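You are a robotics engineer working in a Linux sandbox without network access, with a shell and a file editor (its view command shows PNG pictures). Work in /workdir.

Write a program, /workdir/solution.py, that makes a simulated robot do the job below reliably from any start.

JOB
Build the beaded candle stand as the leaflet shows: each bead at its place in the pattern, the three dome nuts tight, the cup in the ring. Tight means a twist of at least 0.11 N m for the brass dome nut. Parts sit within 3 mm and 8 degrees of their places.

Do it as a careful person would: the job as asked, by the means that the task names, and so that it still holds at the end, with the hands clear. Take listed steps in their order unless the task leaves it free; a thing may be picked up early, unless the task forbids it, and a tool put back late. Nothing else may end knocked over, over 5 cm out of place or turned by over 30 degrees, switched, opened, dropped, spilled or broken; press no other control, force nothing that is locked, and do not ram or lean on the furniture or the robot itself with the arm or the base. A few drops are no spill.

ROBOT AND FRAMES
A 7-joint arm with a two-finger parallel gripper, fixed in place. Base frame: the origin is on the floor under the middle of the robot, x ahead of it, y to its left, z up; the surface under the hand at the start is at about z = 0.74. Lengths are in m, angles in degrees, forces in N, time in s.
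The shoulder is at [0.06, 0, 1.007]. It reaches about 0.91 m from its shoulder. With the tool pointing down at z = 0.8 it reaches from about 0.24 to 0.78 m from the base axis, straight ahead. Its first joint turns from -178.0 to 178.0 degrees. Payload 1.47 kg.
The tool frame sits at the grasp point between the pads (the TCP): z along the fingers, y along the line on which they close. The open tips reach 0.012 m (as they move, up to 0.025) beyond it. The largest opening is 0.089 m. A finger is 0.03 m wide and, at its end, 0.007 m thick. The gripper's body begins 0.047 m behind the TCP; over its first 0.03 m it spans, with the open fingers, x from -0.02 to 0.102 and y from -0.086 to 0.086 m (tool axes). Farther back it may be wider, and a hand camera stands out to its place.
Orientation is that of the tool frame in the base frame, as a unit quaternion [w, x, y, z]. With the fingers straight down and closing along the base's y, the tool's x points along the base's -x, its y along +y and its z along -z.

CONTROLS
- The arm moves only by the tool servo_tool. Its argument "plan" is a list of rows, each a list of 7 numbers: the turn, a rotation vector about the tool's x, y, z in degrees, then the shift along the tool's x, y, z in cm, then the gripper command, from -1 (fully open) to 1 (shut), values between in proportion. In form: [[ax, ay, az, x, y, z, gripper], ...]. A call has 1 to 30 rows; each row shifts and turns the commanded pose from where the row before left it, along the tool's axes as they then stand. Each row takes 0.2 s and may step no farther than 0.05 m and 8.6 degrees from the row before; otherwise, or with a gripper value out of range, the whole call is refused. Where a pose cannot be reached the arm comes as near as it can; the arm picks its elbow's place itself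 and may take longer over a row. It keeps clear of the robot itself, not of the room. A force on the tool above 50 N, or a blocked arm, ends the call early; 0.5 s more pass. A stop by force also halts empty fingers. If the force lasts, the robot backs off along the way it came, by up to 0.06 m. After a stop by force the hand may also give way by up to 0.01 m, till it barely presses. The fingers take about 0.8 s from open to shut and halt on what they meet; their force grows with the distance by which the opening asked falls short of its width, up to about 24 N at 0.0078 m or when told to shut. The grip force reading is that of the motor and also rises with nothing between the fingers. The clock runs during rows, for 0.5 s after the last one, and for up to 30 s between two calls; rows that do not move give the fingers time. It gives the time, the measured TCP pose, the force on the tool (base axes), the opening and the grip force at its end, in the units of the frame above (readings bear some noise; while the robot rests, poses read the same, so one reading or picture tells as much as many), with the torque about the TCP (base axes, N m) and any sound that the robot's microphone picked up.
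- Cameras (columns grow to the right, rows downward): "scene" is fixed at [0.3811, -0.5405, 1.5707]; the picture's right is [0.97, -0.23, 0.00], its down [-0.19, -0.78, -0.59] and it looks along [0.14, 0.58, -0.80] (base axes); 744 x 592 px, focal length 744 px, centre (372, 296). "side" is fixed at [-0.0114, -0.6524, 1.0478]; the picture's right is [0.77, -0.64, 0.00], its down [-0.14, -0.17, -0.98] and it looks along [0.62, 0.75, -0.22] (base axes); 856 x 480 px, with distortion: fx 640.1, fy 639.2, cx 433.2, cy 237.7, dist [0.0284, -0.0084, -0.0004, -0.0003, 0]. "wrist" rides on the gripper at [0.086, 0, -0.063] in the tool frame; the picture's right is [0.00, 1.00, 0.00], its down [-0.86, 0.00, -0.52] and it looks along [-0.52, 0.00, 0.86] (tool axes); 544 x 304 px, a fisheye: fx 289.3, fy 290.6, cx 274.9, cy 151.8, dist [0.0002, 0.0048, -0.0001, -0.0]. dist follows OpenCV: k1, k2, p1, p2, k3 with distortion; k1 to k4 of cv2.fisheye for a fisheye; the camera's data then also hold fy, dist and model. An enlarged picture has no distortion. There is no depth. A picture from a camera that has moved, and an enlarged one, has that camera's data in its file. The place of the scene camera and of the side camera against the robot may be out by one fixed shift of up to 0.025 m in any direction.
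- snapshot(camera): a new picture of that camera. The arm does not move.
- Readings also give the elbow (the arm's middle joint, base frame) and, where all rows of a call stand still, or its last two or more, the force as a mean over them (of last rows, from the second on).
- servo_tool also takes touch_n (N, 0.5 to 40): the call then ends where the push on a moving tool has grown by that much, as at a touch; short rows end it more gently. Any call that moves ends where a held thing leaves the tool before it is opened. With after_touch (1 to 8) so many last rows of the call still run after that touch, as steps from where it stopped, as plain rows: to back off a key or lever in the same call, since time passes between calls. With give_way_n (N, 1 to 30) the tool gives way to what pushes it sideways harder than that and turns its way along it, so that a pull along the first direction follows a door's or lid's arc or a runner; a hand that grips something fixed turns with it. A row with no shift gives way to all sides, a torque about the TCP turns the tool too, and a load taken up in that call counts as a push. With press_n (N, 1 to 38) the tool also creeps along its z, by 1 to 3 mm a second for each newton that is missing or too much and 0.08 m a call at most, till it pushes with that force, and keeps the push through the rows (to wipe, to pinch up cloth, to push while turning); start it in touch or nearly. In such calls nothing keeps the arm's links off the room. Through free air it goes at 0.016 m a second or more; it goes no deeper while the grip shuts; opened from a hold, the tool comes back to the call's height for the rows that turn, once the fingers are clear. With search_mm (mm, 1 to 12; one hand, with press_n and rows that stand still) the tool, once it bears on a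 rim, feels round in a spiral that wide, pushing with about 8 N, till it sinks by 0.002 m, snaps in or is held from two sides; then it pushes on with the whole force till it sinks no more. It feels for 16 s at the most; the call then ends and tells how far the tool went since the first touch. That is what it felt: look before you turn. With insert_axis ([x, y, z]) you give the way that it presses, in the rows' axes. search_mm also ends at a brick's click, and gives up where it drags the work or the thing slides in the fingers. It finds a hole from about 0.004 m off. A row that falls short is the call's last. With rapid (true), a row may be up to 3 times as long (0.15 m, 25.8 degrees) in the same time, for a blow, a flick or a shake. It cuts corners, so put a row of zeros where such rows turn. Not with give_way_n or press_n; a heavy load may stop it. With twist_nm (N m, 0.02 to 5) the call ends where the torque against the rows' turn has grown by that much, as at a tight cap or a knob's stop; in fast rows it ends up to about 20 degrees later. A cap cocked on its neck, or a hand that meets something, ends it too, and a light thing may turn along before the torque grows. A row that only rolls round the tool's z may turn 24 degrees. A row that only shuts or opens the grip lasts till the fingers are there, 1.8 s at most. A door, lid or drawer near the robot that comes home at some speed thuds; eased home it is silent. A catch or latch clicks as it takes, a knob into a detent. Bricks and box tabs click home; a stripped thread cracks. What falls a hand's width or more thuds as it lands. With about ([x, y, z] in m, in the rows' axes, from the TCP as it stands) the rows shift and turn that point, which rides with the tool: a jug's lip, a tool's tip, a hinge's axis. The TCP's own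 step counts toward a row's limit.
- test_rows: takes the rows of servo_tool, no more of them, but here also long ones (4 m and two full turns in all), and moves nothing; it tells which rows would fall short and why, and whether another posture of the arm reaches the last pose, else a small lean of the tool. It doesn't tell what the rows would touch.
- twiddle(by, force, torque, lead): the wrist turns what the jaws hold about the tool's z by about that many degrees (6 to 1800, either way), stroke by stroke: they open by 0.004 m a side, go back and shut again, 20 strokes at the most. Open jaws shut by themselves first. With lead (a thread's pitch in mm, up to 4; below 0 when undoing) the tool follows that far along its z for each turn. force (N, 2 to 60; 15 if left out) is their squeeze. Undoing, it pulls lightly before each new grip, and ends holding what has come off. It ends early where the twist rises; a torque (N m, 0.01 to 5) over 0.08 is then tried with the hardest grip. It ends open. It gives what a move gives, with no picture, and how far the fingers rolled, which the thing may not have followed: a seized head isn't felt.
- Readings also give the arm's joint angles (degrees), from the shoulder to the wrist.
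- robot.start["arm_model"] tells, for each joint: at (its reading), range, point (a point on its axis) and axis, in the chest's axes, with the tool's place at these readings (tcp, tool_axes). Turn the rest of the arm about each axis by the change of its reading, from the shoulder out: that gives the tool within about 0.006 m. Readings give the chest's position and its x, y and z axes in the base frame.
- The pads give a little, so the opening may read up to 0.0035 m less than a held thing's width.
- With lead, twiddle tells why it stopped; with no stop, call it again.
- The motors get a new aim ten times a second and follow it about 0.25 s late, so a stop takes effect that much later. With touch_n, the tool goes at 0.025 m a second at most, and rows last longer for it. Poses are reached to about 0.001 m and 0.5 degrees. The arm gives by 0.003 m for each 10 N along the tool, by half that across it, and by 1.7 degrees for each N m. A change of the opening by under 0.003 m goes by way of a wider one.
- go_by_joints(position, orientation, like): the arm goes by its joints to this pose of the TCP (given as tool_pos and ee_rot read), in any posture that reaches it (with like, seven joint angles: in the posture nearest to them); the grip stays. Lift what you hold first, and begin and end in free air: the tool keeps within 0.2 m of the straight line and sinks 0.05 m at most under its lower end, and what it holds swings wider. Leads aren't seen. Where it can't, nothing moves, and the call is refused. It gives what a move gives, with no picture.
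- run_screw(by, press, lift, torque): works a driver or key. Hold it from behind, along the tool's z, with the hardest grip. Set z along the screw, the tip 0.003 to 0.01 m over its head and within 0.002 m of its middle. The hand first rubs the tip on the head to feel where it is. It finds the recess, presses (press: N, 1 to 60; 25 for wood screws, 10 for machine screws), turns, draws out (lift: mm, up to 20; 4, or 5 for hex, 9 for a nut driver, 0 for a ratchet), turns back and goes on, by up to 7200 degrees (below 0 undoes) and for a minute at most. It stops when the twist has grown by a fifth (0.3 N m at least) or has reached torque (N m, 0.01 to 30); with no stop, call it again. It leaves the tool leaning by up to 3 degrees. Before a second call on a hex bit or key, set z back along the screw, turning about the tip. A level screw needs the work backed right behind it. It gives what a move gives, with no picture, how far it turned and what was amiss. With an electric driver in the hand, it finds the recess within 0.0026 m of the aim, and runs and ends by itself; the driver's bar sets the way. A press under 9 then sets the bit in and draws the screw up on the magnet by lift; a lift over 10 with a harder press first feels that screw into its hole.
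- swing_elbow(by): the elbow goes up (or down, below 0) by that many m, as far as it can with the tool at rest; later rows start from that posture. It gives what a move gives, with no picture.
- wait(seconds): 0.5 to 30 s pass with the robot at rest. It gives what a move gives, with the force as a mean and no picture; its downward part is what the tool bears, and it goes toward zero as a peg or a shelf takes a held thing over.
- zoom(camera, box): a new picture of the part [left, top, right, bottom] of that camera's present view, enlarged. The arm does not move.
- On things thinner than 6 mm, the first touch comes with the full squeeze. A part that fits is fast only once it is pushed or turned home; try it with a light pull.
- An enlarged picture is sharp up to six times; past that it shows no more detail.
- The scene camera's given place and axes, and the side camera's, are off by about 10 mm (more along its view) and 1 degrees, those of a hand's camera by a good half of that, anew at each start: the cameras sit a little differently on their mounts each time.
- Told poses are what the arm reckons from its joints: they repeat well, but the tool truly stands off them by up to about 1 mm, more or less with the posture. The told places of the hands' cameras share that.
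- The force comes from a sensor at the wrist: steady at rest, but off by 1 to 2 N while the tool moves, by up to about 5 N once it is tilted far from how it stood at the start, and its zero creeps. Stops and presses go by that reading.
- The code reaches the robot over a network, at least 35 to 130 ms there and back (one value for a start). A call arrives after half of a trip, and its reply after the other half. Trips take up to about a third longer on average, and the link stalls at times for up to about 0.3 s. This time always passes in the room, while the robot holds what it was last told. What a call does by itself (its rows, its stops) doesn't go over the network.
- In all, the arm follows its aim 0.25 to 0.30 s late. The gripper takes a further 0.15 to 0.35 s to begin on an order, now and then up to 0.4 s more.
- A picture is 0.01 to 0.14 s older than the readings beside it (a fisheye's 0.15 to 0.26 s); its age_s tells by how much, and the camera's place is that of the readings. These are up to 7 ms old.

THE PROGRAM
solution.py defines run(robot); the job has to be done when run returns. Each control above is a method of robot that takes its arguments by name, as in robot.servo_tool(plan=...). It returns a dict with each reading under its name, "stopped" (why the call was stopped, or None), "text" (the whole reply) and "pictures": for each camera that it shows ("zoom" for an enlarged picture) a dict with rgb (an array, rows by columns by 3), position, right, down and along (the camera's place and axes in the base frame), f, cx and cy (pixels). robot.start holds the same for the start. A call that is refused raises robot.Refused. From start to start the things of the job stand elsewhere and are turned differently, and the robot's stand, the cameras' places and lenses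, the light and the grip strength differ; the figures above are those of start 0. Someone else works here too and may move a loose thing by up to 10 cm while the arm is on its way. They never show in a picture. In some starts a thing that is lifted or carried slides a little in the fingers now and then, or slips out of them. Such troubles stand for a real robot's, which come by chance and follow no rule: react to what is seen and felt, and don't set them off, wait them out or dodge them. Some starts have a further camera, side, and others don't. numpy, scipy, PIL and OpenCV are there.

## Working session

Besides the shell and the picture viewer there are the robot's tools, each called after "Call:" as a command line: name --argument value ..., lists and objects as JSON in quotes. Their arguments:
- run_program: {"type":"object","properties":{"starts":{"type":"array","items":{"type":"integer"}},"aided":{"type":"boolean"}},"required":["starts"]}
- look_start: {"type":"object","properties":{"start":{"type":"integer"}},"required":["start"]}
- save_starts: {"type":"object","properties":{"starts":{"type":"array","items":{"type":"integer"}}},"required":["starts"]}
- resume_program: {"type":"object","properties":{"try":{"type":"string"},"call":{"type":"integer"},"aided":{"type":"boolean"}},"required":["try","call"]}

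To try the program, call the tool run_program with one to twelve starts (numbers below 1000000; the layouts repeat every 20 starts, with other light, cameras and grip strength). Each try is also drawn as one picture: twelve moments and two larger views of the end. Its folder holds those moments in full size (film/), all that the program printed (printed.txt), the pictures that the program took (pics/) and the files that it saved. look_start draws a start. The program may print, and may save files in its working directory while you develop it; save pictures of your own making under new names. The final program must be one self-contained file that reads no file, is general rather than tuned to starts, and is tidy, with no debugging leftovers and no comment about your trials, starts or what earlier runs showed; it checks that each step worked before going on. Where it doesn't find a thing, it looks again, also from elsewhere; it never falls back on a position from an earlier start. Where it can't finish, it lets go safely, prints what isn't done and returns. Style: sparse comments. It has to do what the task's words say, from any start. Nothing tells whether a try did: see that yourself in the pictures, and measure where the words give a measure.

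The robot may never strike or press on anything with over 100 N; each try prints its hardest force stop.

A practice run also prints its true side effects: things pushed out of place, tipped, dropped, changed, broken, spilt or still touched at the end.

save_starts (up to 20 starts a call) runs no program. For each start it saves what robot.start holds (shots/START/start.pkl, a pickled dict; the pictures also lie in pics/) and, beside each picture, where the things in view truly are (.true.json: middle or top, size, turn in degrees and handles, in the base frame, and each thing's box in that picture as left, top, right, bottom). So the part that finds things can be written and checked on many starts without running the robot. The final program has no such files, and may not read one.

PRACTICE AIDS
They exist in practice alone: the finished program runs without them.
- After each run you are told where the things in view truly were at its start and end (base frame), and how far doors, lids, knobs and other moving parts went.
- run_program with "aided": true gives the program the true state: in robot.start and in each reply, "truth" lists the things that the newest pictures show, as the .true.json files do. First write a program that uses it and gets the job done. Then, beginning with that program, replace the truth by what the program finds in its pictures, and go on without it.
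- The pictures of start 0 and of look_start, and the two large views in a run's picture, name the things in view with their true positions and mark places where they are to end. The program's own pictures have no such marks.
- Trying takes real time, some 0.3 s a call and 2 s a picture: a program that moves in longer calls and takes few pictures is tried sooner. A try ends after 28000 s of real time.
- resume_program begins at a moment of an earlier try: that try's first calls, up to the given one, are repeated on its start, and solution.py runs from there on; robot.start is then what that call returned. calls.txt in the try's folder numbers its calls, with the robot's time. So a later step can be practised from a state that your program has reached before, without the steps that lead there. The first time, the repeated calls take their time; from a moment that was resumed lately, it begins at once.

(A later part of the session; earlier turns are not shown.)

```bash
cd /workdir; ls runs/* runs/002_start3/pics; cut -c1-420 runs/002_start3/printed.txt; cat runs/002_start3/calls.txt | cut -c1-150
```

```text
runs/002_start3:
calls.txt
film
film.png
pics
printed.txt
solution.py

runs/002_start3/pics:
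000_scene.json
000_scene.png
000_side.json
000_side.png
000_wrist.json
000_wrist.png
001_zoom.json
001_zoom.png
003_wrist.json
003_wrist.png
004_zoom.json
004_zoom.png
005_zoom.json
005_zoom.png
006_zoom.json
006_zoom.png
007_zoom.json
007_zoom.png
008_zoom.json
008_zoom.png
011_wrist.json
011_wrist.png
012_zoom.json
012_zoom.png
013_zoom.json
013_zoom.png
020_zoom.json
020_zoom.png
029_wrist.json
029_wrist.png
1.97 times; it has an f, cx and cy of its own
{'position': array([ 0.1301, -0.5763,  1.3297]), 'right': array([ 0.8275, -0.5615,  0.    ]), 'down': array([-0.3299, -0.4863, -0.8091]), 'along': array([ 0.4543,  0.6695, -0.5876]), 'f': 1396.2, 'cx': 9.9, 'cy': 505.2, 'age_s': 0.033, 'rgb': (592, 744, 3)}
clock: 2.8
tool_pos: [0.6204, 0.0689, 1.0012]
ee_rot: [0.299, -0.001, 0.954, -0.002]
ft_force: [0.1, -0.1, -0.1]
ft_torque: [0.0, -0.05, -0.01]
finger_gap: 0.0887
finger_force: 0.2
joint angles: [31.0, -2.5, -23.7, 128.3, -15.2, 20.0, -160.4]
elbow: [0.1012, -0.0001, 1.302]
joints allow a turn about the tool's z of: [330.0, -10.0]
chest position: [-0.0, -0.0, 1.007]
chest axes: [[1.0, -0.0001, -0.0001], [0.0001, 1.0, 0.0], [0.0001, 0.0, 1.0]] [] ['stopped', 'text', 'clock', 'tool_pos', 'ee_rot', 'ft_force', 'ft_torque', 'finger_gap', 'finger_force', 'joint angles', 'elbow', "joints allow a turn about the tool's z of", 'chest position', 'chest axes', 'truth', 'pictures']
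taken
1.89 times; it has an f, cx and cy of its own
{'position': array([0.5136, 0.0683, 1.003 ]), 'right': array([ 0.0024,  1.    , -0.0023]), 'down': array([0.4059, 0.0012, 0.9139]), 'along': array([ 0.9139, -0.0032, -0.4059]), 'f': 545.5, 'cx': 271.6, 'cy': 344.8, 'age_s': 0.221, 'rgb': (544, 544, 3)}
4.13 times; it has an f, cx and cy of its own
{'position': array([0.5138, 0.0684, 1.0033]), 'right': array([ 0.0026,  1.    , -0.0024]), 'down': array([0.4053, 0.0012, 0.9142]), 'along': array([ 0.9142, -0.0033, -0.4053]), 'f': 1194.9, 'cx': 478.1, 'cy': 570.5, 'age_s': 0.207, 'rgb': (544, 544, 3)}
4.07 times; it has an f, cx and cy of its own
{'position': array([0.5137, 0.0686, 1.0033]), 'right': array([ 0.0024,  1.    , -0.0023]), 'down': array([0.4052, 0.0012, 0.9143]), 'along': array([ 0.9143, -0.0032, -0.4052]), 'f': 1178.7, 'cx': 20.9, 'cy': 569.1, 'age_s': 0.227, 'rgb': (544, 544, 3)}
4.32 times; it has an f, cx and cy of its own
{'position': array([0.5137, 0.0687, 1.0033]), 'right': array([ 0.0022,  1.    , -0.0023]), 'down': array([0.4051, 0.0013, 0.9143]), 'along': array([ 0.9143, -0.003 , -0.4051]), 'f': 1248.8, 'cx': 477.9, 'cy': 257.0, 'age_s': 0.223, 'rgb': (544, 544, 3)}
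4.26 times; it has an f, cx and cy of its own
{'position': array([0.5137, 0.0687, 1.0033]), 'right': array([ 0.0022,  1.    , -0.0023]), 'down': array([0.4051, 0.0013, 0.9143]), 'along': array([ 0.9143, -0.0029, -0.4051]), 'f': 1232.4, 'cx': 20.7, 'cy': 257.2, 'age_s': 0.209, 'rgb': (544, 544, 3)}
clock: 5.5
tool_pos: [0.6, -0.0191, 0.8991]
ee_rot: [0.002, 0.0, 1.0, 0.003]
ft_force: [0.2, -0.1, 0.6]
ft_torque: [0.01, 0.01, 0.0]
finger_gap: 0.0887
finger_force: 0.0
joint angles: [-25.9, 18.8, 26.4, 106.7, -9.5, 56.5, -175.5]
elbow: [0.1951, -0.04, 1.2691]
joints allow a turn about the tool's z of: [360.0, 0.0]
chest position: [-0.0, -0.0, 1.007]
chest axes: [[1.0, 0.0, -0.0001], [0.0, 1.0, 0.0], [0.0001, 0.0, 1.0]]
1.45 times; it has an f, cx and cy of its own
{'position': array([ 0.5137, -0.0199,  0.9623]), 'right': array([0.0013, 1.    , 0.0047]), 'down': array([ 0.8549, -0.0037,  0.5187]), 'along': array([ 0.5187,  0.0033, -0.8549]), 'f': 420.0, 'cx': 278.2, 'cy': 271.4, 'age_s': 0.213, 'rgb': (544, 544, 3)}
3.41 times; it has an f, cx and cy of its own
{'position': array([ 0.5137, -0.0198,  0.9623]), 'right': array([0.0012, 1.    , 0.0045]), 'down': array([ 0.8548, -0.0034,  0.5189]), 'along': array([ 0.5189,  0.0031, -0.8548]), 'f': 985.1, 'cx': 271.3, 'cy': 185.5, 'age_s': 0.233, 'rgb': (544, 544, 3)}
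0.76 {'stopped': None, 'text': 'every row is in reach', 'every row is in reach': '', 'truth': [{'name': 'brown wooden bead', 'centre': [0.74, 0.128, 0.757], 'size': [0.023, 0.023, 0.018], 'yaw': -90.0, 'tilt': 0, 'foot_top_z': [0.748, 0.766]}, {'name': 'brown wooden bead', 'centre': [0.387, 0.163, 0.749], 'size': [0.023, 0.023, 0.018], 'yaw': -106.0, 'tilt': 0, 'foot_top_z': [0.74, 0.758]}, {'name': 'brown wooden bea
0.78 {'stopped': None, 'text': 'every row is in reach', 'every row is in reach': '', 'truth': [{'name': 'brown wooden bead', 'centre': [0.74, 0.128, 0.757], 'size': [0.023, 0.023, 0.018], 'yaw': -90.0, 'tilt': 0, 'foot_top_z': [0.748, 0.766]}, {'name': 'brown wooden bead', 'centre': [0.387, 0.163, 0.749], 'size': [0.023, 0.023, 0.018], 'yaw': -106.0, 'tilt': 0, 'foot_top_z': [0.74, 0.758]}, {'name': 'brown wooden bea
0.8 {'stopped': None, 'text': 'would fall short: row 1 (row 1: joint 7 at its end (1 is at the shoulder); short by 0.018 m and 0.0 degrees; no clear posture reaches the last pose from here; it does with the tool turned by [21.0, -21.0, 0.0] degrees about the base axes)', 'would fall short': 'row 1 (row 1: joint 7 at its end (1 is at the shoulder); short by 0.018 m and 0.0 degrees; no clear posture reaches the last po
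0.84 {'stopped': None, 'text': 'would fall short: row 1 (row 1: joint 7 at its end (1 is at the shoulder); short by 0.065 m and 0.0 degrees; no clear posture reaches the last pose from here; it does with the tool turned by [0.0, -30.0, 0.0] degrees about the base axes)', 'would fall short': 'row 1 (row 1: joint 7 at its end (1 is at the shoulder); short by 0.065 m and 0.0 degrees; no clear posture reaches the last po
0.87 {'stopped': None, 'text': 'would fall short: row 1 (row 1: joint 7 at its end (1 is at the shoulder); short by 0.098 m and 0.0 degrees; no clear posture reaches the last pose from here)', 'would fall short': 'row 1 (row 1: joint 7 at its end (1 is at the shoulder); short by 0.098 m and 0.0 degrees; no clear posture reaches the last pose from here)', 'truth': [{'name': 'brown wooden bead', 'centre': [0.74, 0.128,
clock: 8.9
tool_pos: [0.62, -0.2189, 0.8797]
ee_rot: [-0.001, 0.0, 1.0, -0.003]
ft_force: [0.1, 0.2, -0.5]
ft_torque: [-0.02, 0.02, 0.0]
finger_gap: 0.0887
finger_force: 0.1
joint angles: [-66.3, 49.2, 64.2, 88.2, -46.1, 72.1, -175.1]
elbow: [0.199, -0.198, 1.181]
joints allow a turn about the tool's z of: [360.0, 0.0]
chest position: [-0.0001, -0.0, 1.007]
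chest axes: [[1.0, 0.0, 0.0], [0.0, 1.0, 0.0], [0.0, 0.0, 1.0]]
-0.5 0.0668 0.0 11.3
0 0.0447 0.1 12.6
0.25 0.0328 0.1 13.8
0.5 0.022 0.0 15.1
0.75 0.0107 0.2 16.4
1 0.0 22.8 17.7
1 0.1 s zoom
2 2.8 s servo_tool
3 2.9 s snapshot
4 3.0 s zoom
5 3.1 s zoom
6 3.3 s zoom
7 3.4 s zoom
8 3.5 s zoom
9 5.5 s servo_tool
10 5.6 s snapshot
11 5.7 s zoom
12 5.8 s zoom
13 6.0 s test_rows
14 6.1 s test_rows
15 6.2 s test_rows
16 6.3 s test_rows
17 6.4 s test_rows
18 8.9 s servo_tool
19 9.0 s zoom
20 11.3 s servo_tool
21 12.6 s servo_tool
22 13.8 s servo_tool
23 15.1 s servo_tool
24 16.4 s servo_tool
25 17.7 s servo_tool
26 17.8 s snapshot
```

```bash
cd /workdir; cat > mont.py <<'EOF'
import sys,cv2,numpy as np
def mont(files,out,cols=3,scale=1.0,label=True):
    ims=[cv2.imread(f) if isinstance(f,str) else f for f in files]
    ims=[cv2.resize(i,None,fx=scale,fy=scale,interpolation=cv2.INTER_AREA if scale<1 else cv2.INTER_CUBIC) for i in ims]
    h=max(i.shape[0] for i in ims);w=max(i.shape[1] for i in ims)
    rows=(len(ims)+cols-1)//cols
    M=np.zeros((rows*h,cols*w,3),np.uint8)
    for k,i in enumerate(ims):
        y,x=(k//cols)*h,(k%cols)*w
        M[y:y+i.shape[0],x:x+i.shape[1]]=i
        if label and isinstance(files[k],str): cv2.putText(M,files[k].split('/')[-1][:-4],(x+4,y+14),0,0.45,(0,0,255),1)
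    cv2.imwrite(out,M)
if __name__=='__main__':
    mont(sys.argv[4:],sys.argv[1],int(sys.argv[2]),float(sys.argv[3]))
EOF
P=runs/002_start3/pics; python3 mont.py tmp/m.png 2 1.5 $P/00[5-8]_zoom.png;  python3 mont.py tmp/m2.png 3 1 $P/004_zoom.png $P/01*.png $P/02*.png
```

```text
(no output)
```

View /workdir/tmp/m.png

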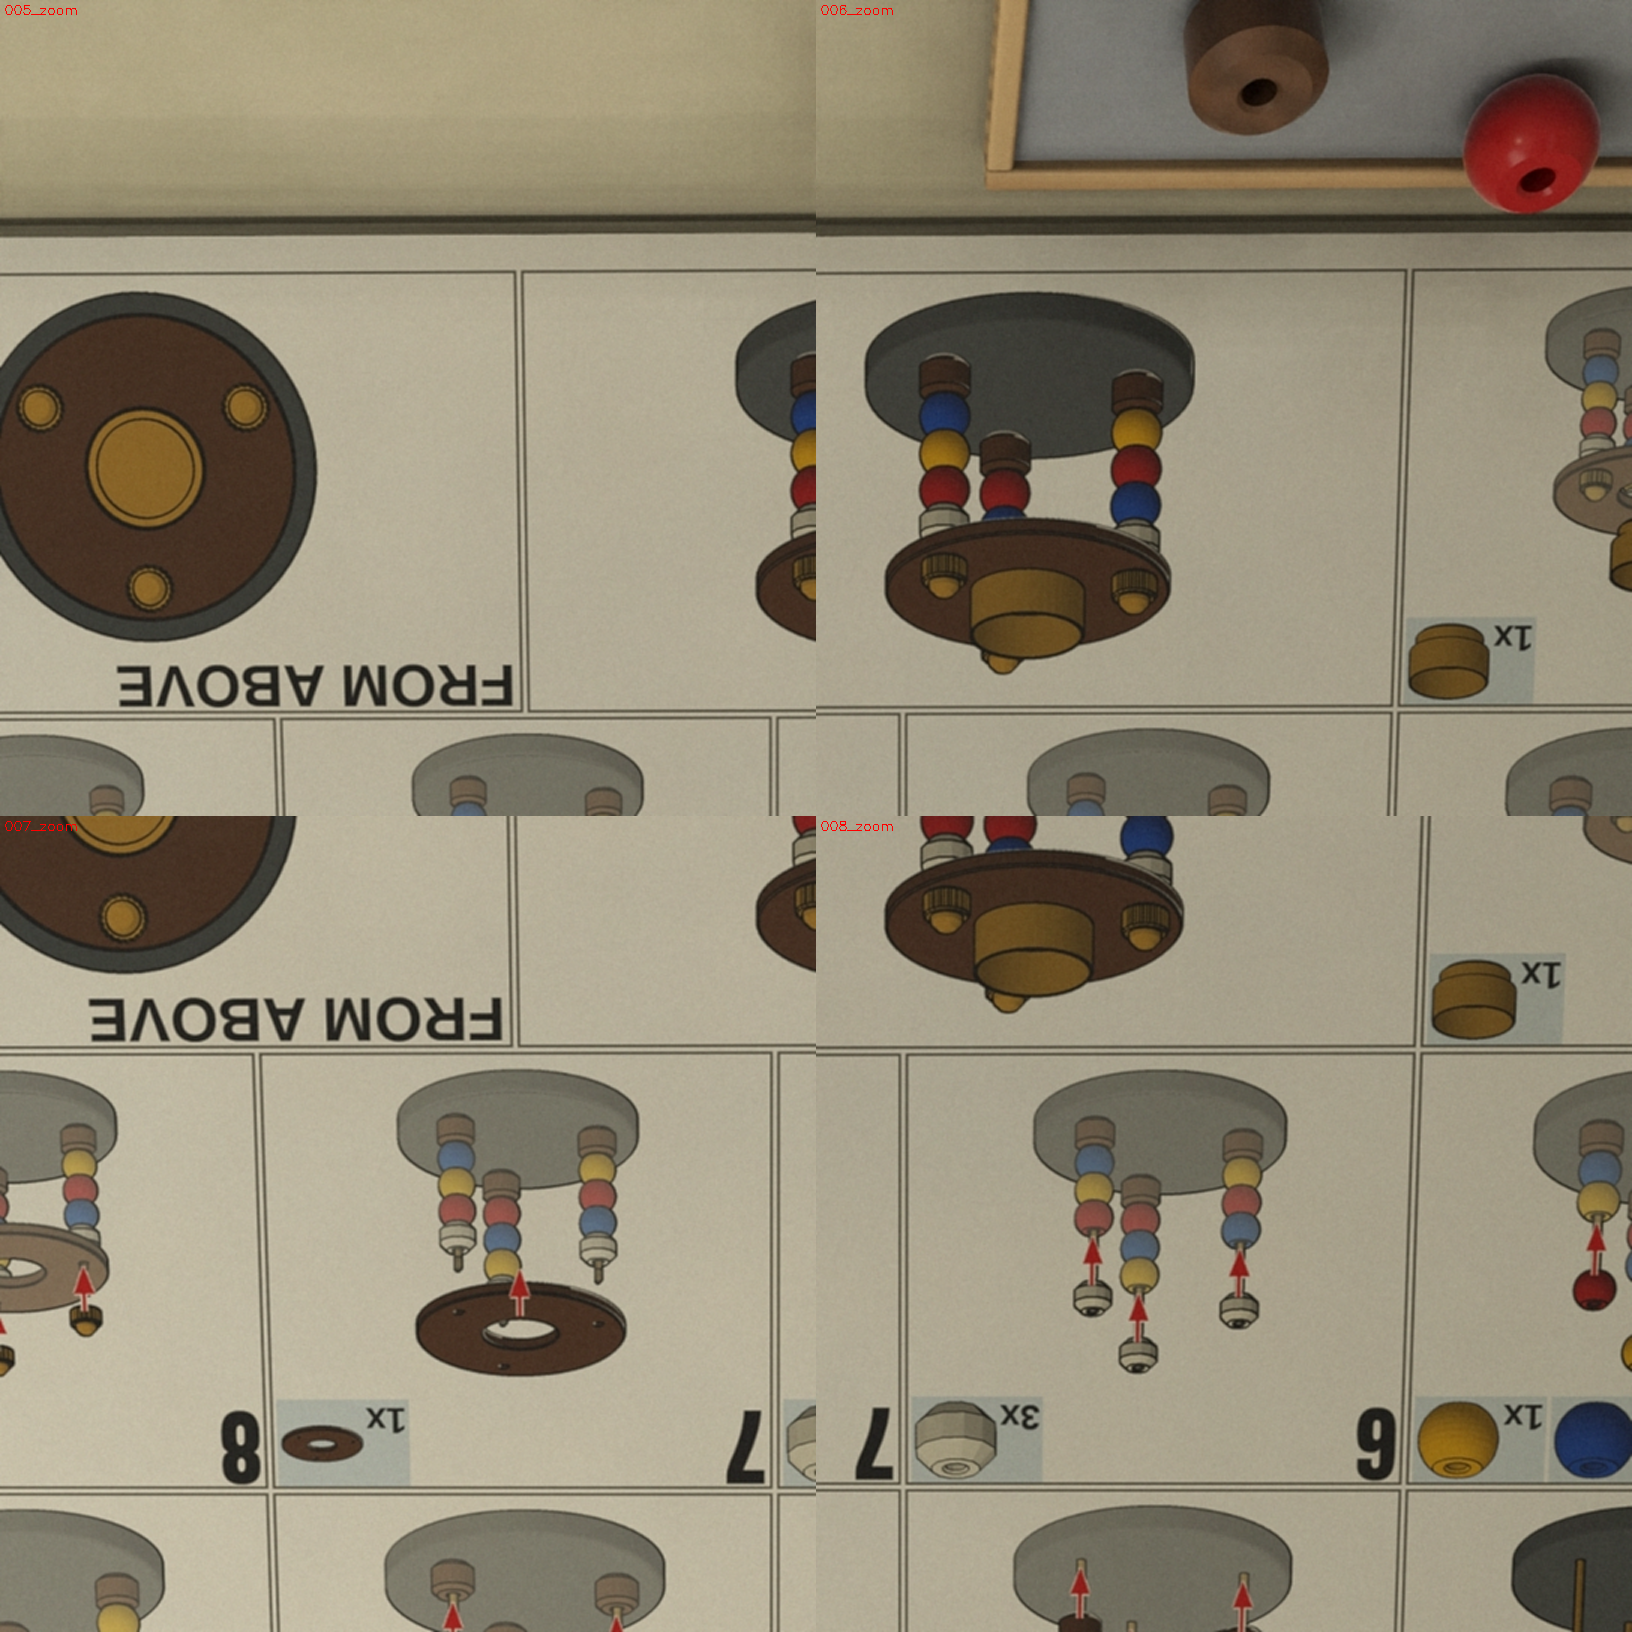

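View /workdir/tmp/m2.png

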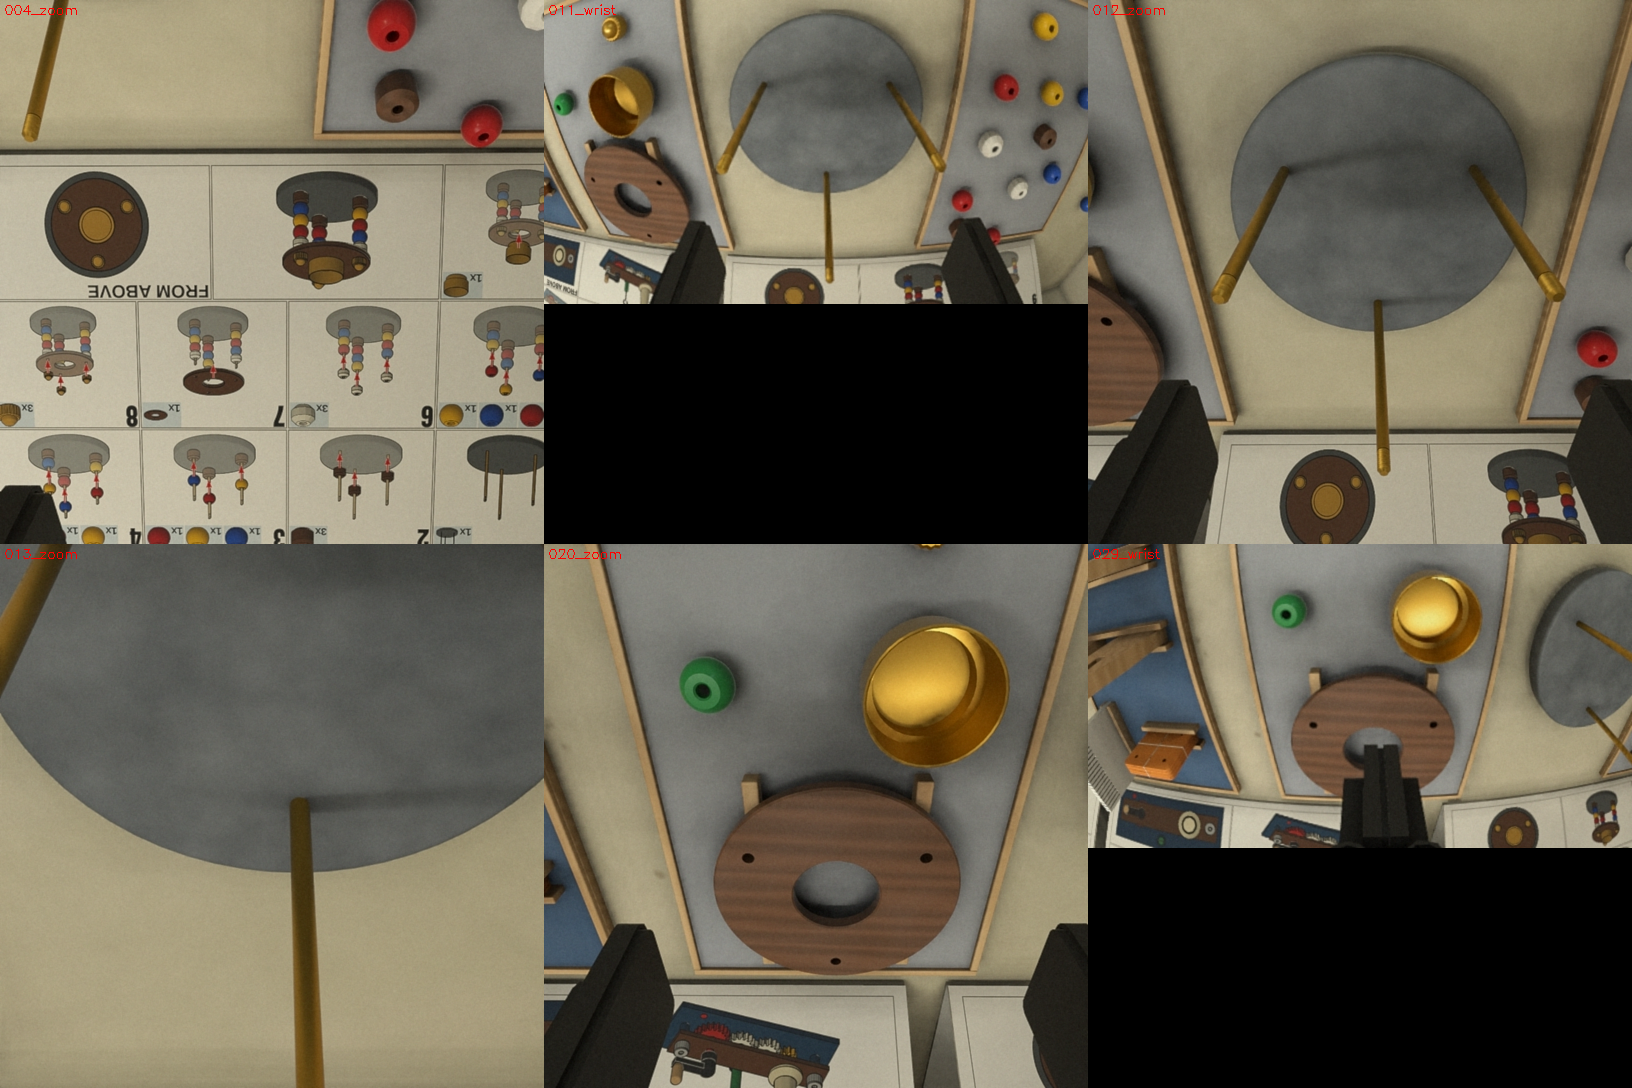

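```bash
cd /workdir
cat > lib1.py <<'EOF'
import numpy as np, cv2, pickle, time
from scipy.spatial.transform import Rotation as Rot
def quat2R(q): return Rot.from_quat([q[1],q[2],q[3],q[0]]).as_matrix()
def Rz(a): return Rot.from_euler('z',a,degrees=True).as_matrix()
def Ry(a): return Rot.from_euler('y',a,degrees=True).as_matrix()
FLIP=np.diag([1.,-1,-1])
def ori(phi,tilt=0): return Rz(phi)@Ry(tilt)@FLIP
CAMP=np.array([0.086,0,-0.063])
class A:
    def __init__(s,robot):
        s.r=robot; s.last=robot.start; s.g=-1; s.log=[]
        s.sync()
    def sync(s):
        s.cp=s.p; s.cR=s.R
        b=np.degrees(np.arctan2(s.p[1],s.p[0]-0.06)); ph=np.degrees(np.arctan2(s.R[1,0],s.R[0,0]))
        s.phi=ph+360*round((b-s.last['joint angles'][6]-ph)/360); s.tilt=-np.degrees(np.arcsin(s.R[2,0]))
    @property
    def p(s): return np.array(s.last['tool_pos'])
    @property
    def R(s): return quat2R(s.last['ee_rot'])
    def go(s,p,phi=None,tilt=None,g=None,step=0.045,hold=0,**kw):
        if g is not None: s.g=g
        phi=s.phi if phi is None else phi; tilt=s.tilt if tilt is None else tilt
        p=np.array(p,float)
        n=int(max(1,np.ceil(np.linalg.norm(p-s.cp)/step),np.ceil(np.hypot(phi-s.phi,tilt-s.tilt)/8)))
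        rows=[];p0,R0=s.cp,s.cR
        for i in range(1,n+1):
            t=i/n; p1=s.cp+(p-s.cp)*t; R1=ori(s.phi+(phi-s.phi)*t,s.tilt+(tilt-s.tilt)*t)
            rows.append([*map(float,Rot.from_matrix(R0.T@R1).as_rotvec(degrees=True)),*map(float,R0.T@(p1-p0)*100),float(s.g)])
            p0,R0=p1,R1
        rows+=[[0,0,0,0,0,0,float(s.g)]]*hold
        for i in range(0,len(rows),30):
            s.last=s.r.servo_tool(plan=rows[i:i+30],**kw)
            if s.last['stopped']: break
        s.cp,s.cR,s.phi,s.tilt=p0,R0,phi,tilt
        print('go',p.round(4),round(phi,1),round(tilt,1),'err',((s.p-p)*1e3).round(1),Rot.from_matrix(s.R@R0.T).as_rotvec(degrees=True).round(2),'F',s.last['ft_force'],'gap',s.last['finger_gap'],s.last['joint angles'],s.last['stopped'] or '')
        if s.last['stopped']: s.sync()
        return s.last
    def view(s,target,phi,dist,tilt=0,off=31.3,hold=1):
        R=ori(phi,tilt); o=np.radians(off)
        s.go(np.array(target)-R@(CAMP+dist*np.array([-np.sin(o),0,np.cos(o)])),phi,tilt,hold=hold)
    def zoom(s,target,radius,tag=''):
        d=s.R.T@(np.array(target)-s.p)-CAMP
        c=np.array([[0,1,0],[-0.855,0,-0.5186],[-0.5186,0,0.855]])@d
        th=np.arctan2(np.hypot(c[0],c[1]),c[2]); uv=np.array([274.9,151.8])+290*th*c[:2]/max(1e-9,np.hypot(c[0],c[1]))
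        h=min(152,290*radius/np.linalg.norm(d))
        uv=np.clip(uv,[h,h],[544-h,304-h])
        r=s.r.zoom(camera='wrist',box=[int(uv[0]-h),int(uv[1]-h),int(uv[0]+h),int(uv[1]+h)])
        s.log.append((tag,r['pictures']['zoom'],{k:v for k,v in s.last.items() if k not in('pictures','text')})); return r['pictures']['zoom']
    def snap(s,tag='',cam='wrist'):
        r=s.r.snapshot(camera=cam); s.log.append((tag,r['pictures'][cam],{k:v for k,v in s.last.items() if k not in('pictures','text')})); return r['pictures'][cam]
    def ext(s,target,radius,cam='side',tag=''):
        c=s.ext_cams[cam] if hasattr(s,'ext_cams') else s.r.start['pictures'][cam]; d=np.array(target)-c['position']; z=d@c['along']
        u=c['cx']+c['f']*(d@c['right'])/z; v=c['cy']+c['f']*(d@c['down'])/z; h=c['f']*radius/z
        r=s.r.zoom(camera=cam,box=[int(max(0,u-h)),int(max(0,v-h)),int(u+h),int(v+h)])
        s.log.append((tag,r['pictures']['zoom'],{}))
    def save(s): pickle.dump(s.log,open('log.pkl','wb'))
EOF
cat lib1.py > solution.py; cat >> solution.py <<'EOF'
def run(robot):
    t0=time.time()
    a=A(robot)
    q=Rot.from_matrix(ori(90)).as_quat()
    a.last=robot.go_by_joints(position=[0.48,0,1.03],orientation=[float(q[3]),*map(float,q[:3])],like=[0,-10,0,115,0,75,-90]); print(a.last['text']); a.sync()
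    ring=[0.692,-0.22,0.766]
    for phi,dist,tilt in [(140,.2,0),(90,.2,0),(30,.22,0),(-30,.22,0),(-90,.2,0),(-150,.2,0),(-150,.2,-25),(-150,.2,15),(-150,.3,0)]:
        a.view(ring,phi,dist,tilt); a.zoom(ring,0.075,'ring')
    base=[0.625,-0.02,0.80]
    for phi,dist,tilt in [(-150,.22,0),(-90,.22,0),(0,.22,0),(90,.22,0),(150,.22,0),(150,.22,25)]:
        a.view(base,phi,dist,tilt); a.zoom(base,0.1,'base')
    a.go([0.45,0,0.95],90,0)
    for g in (-1,0,0.48,0.95):
        a.go(a.cp,g=g,hold=3); a.zoom(a.p-[0,0,0.015],0.06 if g<0 else 0.035,'fing'); a.ext(a.p+[0,0,0.03],0.08,tag='fingside')
    for d in ([1,0,0],[1,0,0],[-1,0,0],[-1,0,0],[0,.3,0],[0,.3,0],[0,-.3,0],[0,-.3,0],[0,0,1],[0,0,-1],[0,0,-30],[0,0,0]):
        a.go(a.cp+np.array(d)*1e-3)
    a.save(); print(time.time()-t0)
EOF
```

```text
(no output)
```

Call:
run_program --starts '[10]'

```text
start 10: the program ran to its end; ended at 59 s after 56 calls; force stops 0; side effects: none; picture: runs/003_start10/film.png
truly, at the start (base frame, m): brown wooden bead middle [0.756, 0.128, 0.757], turned 165.0 degrees; brown wooden bead middle [0.4, 0.149, 0.749], turned -129.0 degrees; brown wooden bead middle [0.632, 0.185, 0.757], turned -90.0 degrees; red round bead middle [0.578, 0.102, 0.757], turned 179.0 degrees; yellow round bead middle [0.511, 0.325, 0.749], turned -81.0 degrees; blue round bead middle [0.543, 0.306, 0.751], turned 6.0 degrees; blue round bead middle [0.686, 0.242, 0.757], turned -90.0 degrees; red round bead middle [0.74, 0.185, 0.757], turned -90.0 degrees; yellow round bead middle [0.524, 0.128, 0.757], turned -90.0 degrees; yellow round bead middle [0.601, 0.226, 0.757], turned 34.0 degrees; blue round bead middle [0.776, 0.338, 0.749], turned -123.0 degrees;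 red round bead middle [0.678, 0.109, 0.757], turned 96.0 degrees; white faceted bead middle [0.632, 0.128, 0.757], turned -90.0 degrees; white faceted bead middle [0.686, 0.185, 0.757], turned -90.0 degrees; white faceted bead middle [0.714, 0.323, 0.749], turned 46.0 degrees; wooden top ring middle [0.692, -0.22, 0.762], turned -90.0 degrees
truly, at the end (base frame, m): brown wooden bead middle [0.756, 0.128, 0.757], turned 165.0 degrees; brown wooden bead middle [0.4, 0.149, 0.749], turned -129.0 degrees; brown wooden bead middle [0.632, 0.185, 0.757], turned -90.0 degrees; red round bead middle [0.578, 0.102, 0.757], turned 179.0 degrees; yellow round bead middle [0.511, 0.325, 0.749], turned -81.0 degrees; blue round bead middle [0.543, 0.306, 0.751], turned 6.0 degrees; blue round bead middle [0.686, 0.242, 0.757], turned -90.0 degrees; red round bead middle [0.74, 0.185, 0.757], turned -90.0 degrees; yellow round bead middle [0.524, 0.128, 0.757], turned -90.0 degrees; yellow round bead middle [0.601, 0.226, 0.757], turned 34.0 degrees; blue round bead middle [0.776, 0.338, 0.749], turned -123.0 degrees; red round bead middle [0.678, 0.109, 0.757], turned 96.0 degrees; white faceted bead middle [0.632, 0.128, 0.757], turned -90.0 degrees; white faceted bead middle [0.686, 0.185, 0.757], turned -90.0 degrees; white faceted bead middle [0.714, 0.323, 0.749], turned 46.0 degrees; wooden top ring middle [0.692, -0.22, 0.762], turned -90.0 degrees
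.1, -3.3, 43.9, -92.2] 
go [0.45 0.   0.95] 90 0 err [-30.9 -17.  -25.9] [  5.84 -10.39   0.08] F [0.1, -0.2, -0.2] gap 0.0888 [14.2, -27.2, -19.9, 152.0, -3.3, 43.9, -92.3] 
go [0.45 0.   0.95] 90 0 err [-30.9 -17.  -25.8] [  5.84 -10.39   0.08] F [0.1, -0.3, -0.2] gap 0.0439 [14.2, -27.2, -19.9, 152.0, -3.3, 43.9, -92.3] 
go [0.45 0.   0.95] 90 0 err [-30.9 -17.  -25.8] [  5.84 -10.39   0.08] F [0.0, -0.3, -0.1] gap 0.0232 [14.2, -27.2, -19.9, 152.0, -3.3, 43.9, -92.3] 
go [0.45 0.   0.95] 90 0 err [-30.9 -17.  -25.8] [  5.84 -10.39   0.08] F [-0.1, -0.3, -0.1] gap 0.0024 [14.2, -27.2, -19.9, 152.0, -3.3, 43.9, -92.3] 
go [0.451 0.    0.95 ] 90 0 err [-30.3 -17.6 -25.5] [  5.84 -10.39   0.08] F [-0.1, -0.6, 0.1] gap 0.0024 [14.2, -26.9, -20.0, 151.7, -3.3, 43.9, -92.5] 
go [0.452 0.    0.95 ] 90 0 err [-31.4 -17.5 -25.6] [  5.84 -10.39   0.08] F [0.0, -0.3, 0.1] gap 0.0024 [14.2, -26.9, -20.0, 151.7, -3.3, 43.8, -92.5] 
go [0.451 0.    0.95 ] 90 0 err [-30.4 -17.6 -25.5] [  5.84 -10.39   0.08] F [-0.1, -0.2, 0.0] gap 0.0024 [14.2, -26.9, -20.0, 151.7, -3.3, 43.8, -92.5] 
go [0.45 0.   0.95] 90 0 err [-30.8 -17.9 -25.9] [  5.84 -10.39   0.08] F [0.1, -0.2, -0.3] gap 0.0024 [14.1, -27.1, -20.0, 151.9, -3.4, 43.9, -92.5] 
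go [4.5e-01 3.0e-04 9.5e-01] 90 0 err [-31.  -17.  -25.8] [  5.84 -10.39   0.08] F [-0.1, -0.3, -0.1] gap 0.0024 [14.2, -27.2, -19.9, 152.0, -3.4, 43.9, -92.3] 
go [4.5e-01 6.0e-04 9.5e-01] 90 0 err [-31.  -17.4 -25.8] [  5.84 -10.39   0.08] F [-0.1, -0.3, -0.3] gap 0.0024 [14.2, -27.2, -19.9, 152.0, -3.4, 43.9, -92.3] 
go [4.5e-01 3.0e-04 9.5e-01] 90 0 err [-31.  -17.1 -25.8] [  5.84 -10.39   0.08] F [0.0, -0.2, -0.2] gap 0.0024 [14.2, -27.2, -19.9, 152.0, -3.4, 43.9, -92.3] 
go [0.45 0.   0.95] 90 0 err [-31.  -16.8 -25.8] [  5.84 -10.39   0.08] F [-0.1, -0.2, -0.2] gap 0.0024 [14.2, -27.2, -19.9, 152.0, -3.4, 43.9, -92.3] 
go [0.45  0.    0.951] 90 0 err [-30.7 -18.  -25.8] [  5.84 -10.39   0.08] F [-0.2, 0.0, 0.1] gap 0.0024 [14.1, -27.2, -20.0, 151.8, -3.4, 44.1, -92.5] 
go [0.45 0.   0.95] 90 0 err [-31.  -16.8 -25.9] [  5.84 -10.39   0.08] F [-0.2, -0.2, -0.2] gap 0.0024 [14.2, -27.2, -19.9, 152.0, -3.4, 43.9, -92.3] 
go [0.45 0.   0.92] 90 0 err [-26.3 -14.5 -25.5] [  5.92 -10.31   0.08] F [-0.3, 0.3, -0.7] gap 0.0024 [15.4, -22.7, -21.1, 154.0, -2.1, 37.6, -93.4] 
go [0.45 0.   0.92] 90 0 err [-25.8 -14.5 -25.2] [  5.84 -10.39   0.08] F [-0.2, -0.4, 0.0] gap 0.0024 [15.4, -22.7, -21.1, 153.9, -2.1, 37.5, -93.5] 
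49.70429086685181
```

```bash
cd /workdir; ls runs runs/*start10; cat runs/*start10/printed.txt | head -36
```

```text
runs:
002_start3
003_start10

runs/003_start10:
calls.txt
film
film.png
log.pkl
pics
printed.txt
solution.py
clock: 5.0
tool_pos: [0.4799, -0.0004, 1.0294]
ee_rot: [-0.001, 0.707, 0.708, -0.001]
ft_force: [0.1, 0.0, -0.1]
ft_torque: [0.02, 0.02, 0.0]
finger_gap: 0.0888
finger_force: 0.0
joint angles: [0.4, -11.2, -0.3, 118.5, -0.1, 72.9, -90.1]
elbow: [0.055, 0.0001, 1.3051]
chest position: [-0.0, -0.0, 1.007]
chest axes: [[1.0, 0.0, 0.0], [0.0, 1.0, 0.0], [0.0, 0.0, 1.0]]
go [ 0.6783 -0.2085  0.8739] 140 0 err [-0.4 -0.2  0. ] [-0.04 -0.11 -0.24] F [-0.2, 0.0, -0.7] gap 0.0888 [-16.1, 41.2, -3.8, 73.4, 2.8, 65.4, -159.9] 
go [ 0.692  -0.2021  0.8739] 90 0 err [ 0.5 -0.   1.2] [-0.08 -0.08  0.08] F [0.2, -0.1, -0.3] gap 0.0888 [-10.5, 44.5, -11.4, 68.4, 8.6, 67.7, -112.1] 
go [ 0.7165 -0.2059  0.891 ] 30 0 err [0.2 0.4 1.6] [-0.05 -0.25 -0.09] F [0.1, 0.2, 0.1] gap 0.0888 [-6.6, 52.5, -21.8, 53.7, 17.6, 76.2, -54.5] 
go [ 0.7165 -0.2341  0.891 ] -30 0 err [-0.  -0.6  1. ] [-0.06 -0.22 -0.13] F [0.2, 0.2, -0.1] gap 0.0888 [-7.5, 57.4, -28.8, 46.6, 24.5, 80.2, 1.8] 
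go [ 0.692  -0.2379  0.8739] -90 0 err [0.2 0.1 1.2] [-0.08 -0.24 -0.16] F [0.1, 0.0, -0.1] gap 0.0888 [1.3, 53.7, -40.5, 61.8, 33.0, 74.6, 55.0] 
go [ 0.6765 -0.229   0.8739] -150 0 err [0.5 0.3 1. ] [ 0.    0.   -0.09] F [0.2, -0.2, -0.2] gap 0.0888 [9.3, 53.9, -51.4, 68.8, 40.7, 75.1, 110.5] 
go [ 0.7174 -0.2053  0.8713] -150 -25 err [-18.6 -10.9   2.4] [  5.77 -10.38  -0.1 ] F [0.5, 0.4, -0.3] gap 0.0888 [-5.6, 72.1, -48.6, 24.7, 34.8, 98.5, 125.3] 
go [ 0.6528 -0.2426  0.8656] -150 15 err [-17.4  -9.8 -12.8] [  5.83 -10.36  -0.11] F [-0.2, 0.0, -0.3] gap 0.0888 [5.9, 38.5, -44.5, 98.5, 64.1, 56.1, 81.2] 
go [ 0.6315 -0.2549  0.9593] -150 0 err [-33.3 -19.6 -19. ] [  5.77 -10.46  -0.17] F [0.1, -0.1, -0.3] gap 0.0888 [11.9, 33.9, -55.1, 91.7, 41.7, 67.9, 96.8] 
go [ 0.6005 -0.0341  0.925 ] -150 0 err [-28.7 -16.1  -2.2] [  5.85 -10.32  -0.17] F [-0.1, -0.1, 0.1] gap 0.0888 [57.1, 12.7, -67.9, 120.7, 26.2, 47.9, 124.3] 
go [ 0.625  -0.0483  0.925 ] -90 0 err [-28.4 -16.2   0.5] [  5.84 -10.23   0.08] F [-0.1, 0.2, 0.1] gap 0.0888 [40.2, 15.4, -52.9, 114.2, 26.3, 50.1, 63.1] 
go [ 0.6533 -0.02    0.925 ] 0 0 err [-29.5 -16.9   9.1] [  5.97 -10.1    0.  ] F [0.0, 0.1, -0.1] gap 0.0888 [28.9, 16.6, -38.1, 108.2, 22.3, 51.3, -20.3] 
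go [0.625  0.0083 0.925 ] 90 0 err [-29.9 -16.3   7. ] [  5.85 -10.56  -0.16] F [0.2, -0.1, -0.1] gap 0.0888 [22.0, 8.4, -25.8, 116.7, 13.9, 46.3, -102.0] 
go [ 0.6005 -0.0059  0.925 ] 150 0 err [-28.7 -16.3   0.6] [  5.84 -10.12   0.06] F [0.0, -0.2, -0.2] gap 0.0888 [16.4, 4.6, -21.5, 121.9, 11.9, 44.9, -162.7] 
go [0.557  0.0192 0.9013] 150 25 err [-23.8 -13.6  -3.6] [  5.91 -10.24  -0.22] F [-0.2, -0.3, -0.3] gap 0.0888 [8.3, -6.0, -11.2, 147.7, -47.2, 9.0, -105.7] 
go [0.45 0.   0.95] 90 0 err [-31.4 -16.8 -25.8] [  5.92 -10.47  -0.08] F [0.1, -0.5, 0.1] gap 0.0888 [14.1, -27.3, -19.9, 152.1, -3.3, 43.9, -92.2] 
go [0.45 0.   0.95] 90 0 err [-30.9 -17.  -25.9] [  5.84 -10.39   0.08] F [0.1, -0.2, -0.2] gap 0.0888 [14.2, -27.2, -19.9, 152.0, -3.3, 43.9, -92.3] 
go [0.45 0.   0.95] 90 0 err [-30.9 -17.  -25.8] [  5.84 -10.39   0.08] F [0.1, -0.3, -0.2] gap 0.0439 [14.2, -27.2, -19.9, 152.0, -3.3, 43.9, -92.3] 
go [0.45 0.   0.95] 90 0 err [-30.9 -17.  -25.8] [  5.84 -10.39   0.08] F [0.0, -0.3, -0.1] gap 0.0232 [14.2, -27.2, -19.9, 152.0, -3.3, 43.9, -92.3] 
go [0.45 0.   0.95] 90 0 err [-30.9 -17.  -25.8] [  5.84 -10.39   0.08] F [-0.1, -0.3, -0.1] gap 0.0024 [14.2, -27.2, -19.9, 152.0, -3.3, 43.9, -92.3] 
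go [0.451 0.    0.95 ] 90 0 err [-30.3 -17.6 -25.5] [  5.84 -10.39   0.08] F [-0.1, -0.6, 0.1] gap 0.0024 [14.2, -26.9, -20.0, 151.7, -3.3, 43.9, -92.5] 
go [0.452 0.    0.95 ] 90 0 err [-31.4 -17.5 -25.6] [  5.84 -10.39   0.08] F [0.0, -0.3, 0.1] gap 0.0024 [14.2, -26.9, -20.0, 151.7, -3.3, 43.8, -92.5] 
go [0.451 0.    0.95 ] 90 0 err [-30.4 -17.6 -25.5] [  5.84 -10.39   0.08] F [-0.1, -0.2, 0.0] gap 0.0024 [14.2, -26.9, -20.0, 151.7, -3.3, 43.8, -92.5] 
go [0.45 0.   0.95] 90 0 err [-30.8 -17.9 -25.9] [  5.84 -10.39   0.08] F [0.1, -0.2, -0.3] gap 0.0024 [14.1, -27.1, -20.0, 151.9, -3.4, 43.9, -92.5] 
go [4.5e-01 3.0e-04 9.5e-01] 90 0 err [-31.  -17.  -25.8] [  5.84 -10.39   0.08] F [-0.1, -0.3, -0.1] gap 0.0024 [14.2, -27.2, -19.9, 152.0, -3.4, 43.9, -92.3] 
```

```bash
cd /workdir; python3 -c "
import pickle,mont
L=pickle.load(open('runs/003_start10/log.pkl','rb'))
ims=[p['rgb'][:,:,::-1] for t,p,r in L if t in('fing','fingside')]
mont.mont([i[:,:544] if i.shape[1]==544 else i[:,156:700] for i in ims],'tmp/m.png',4,0.8)
ims=[p['rgb'][:,:,::-1] for t,p,r in L if t in('ring','base')]
mont.mont(ims,'tmp/m2.png',5,0.6)
"
```

```text
(no output)
```

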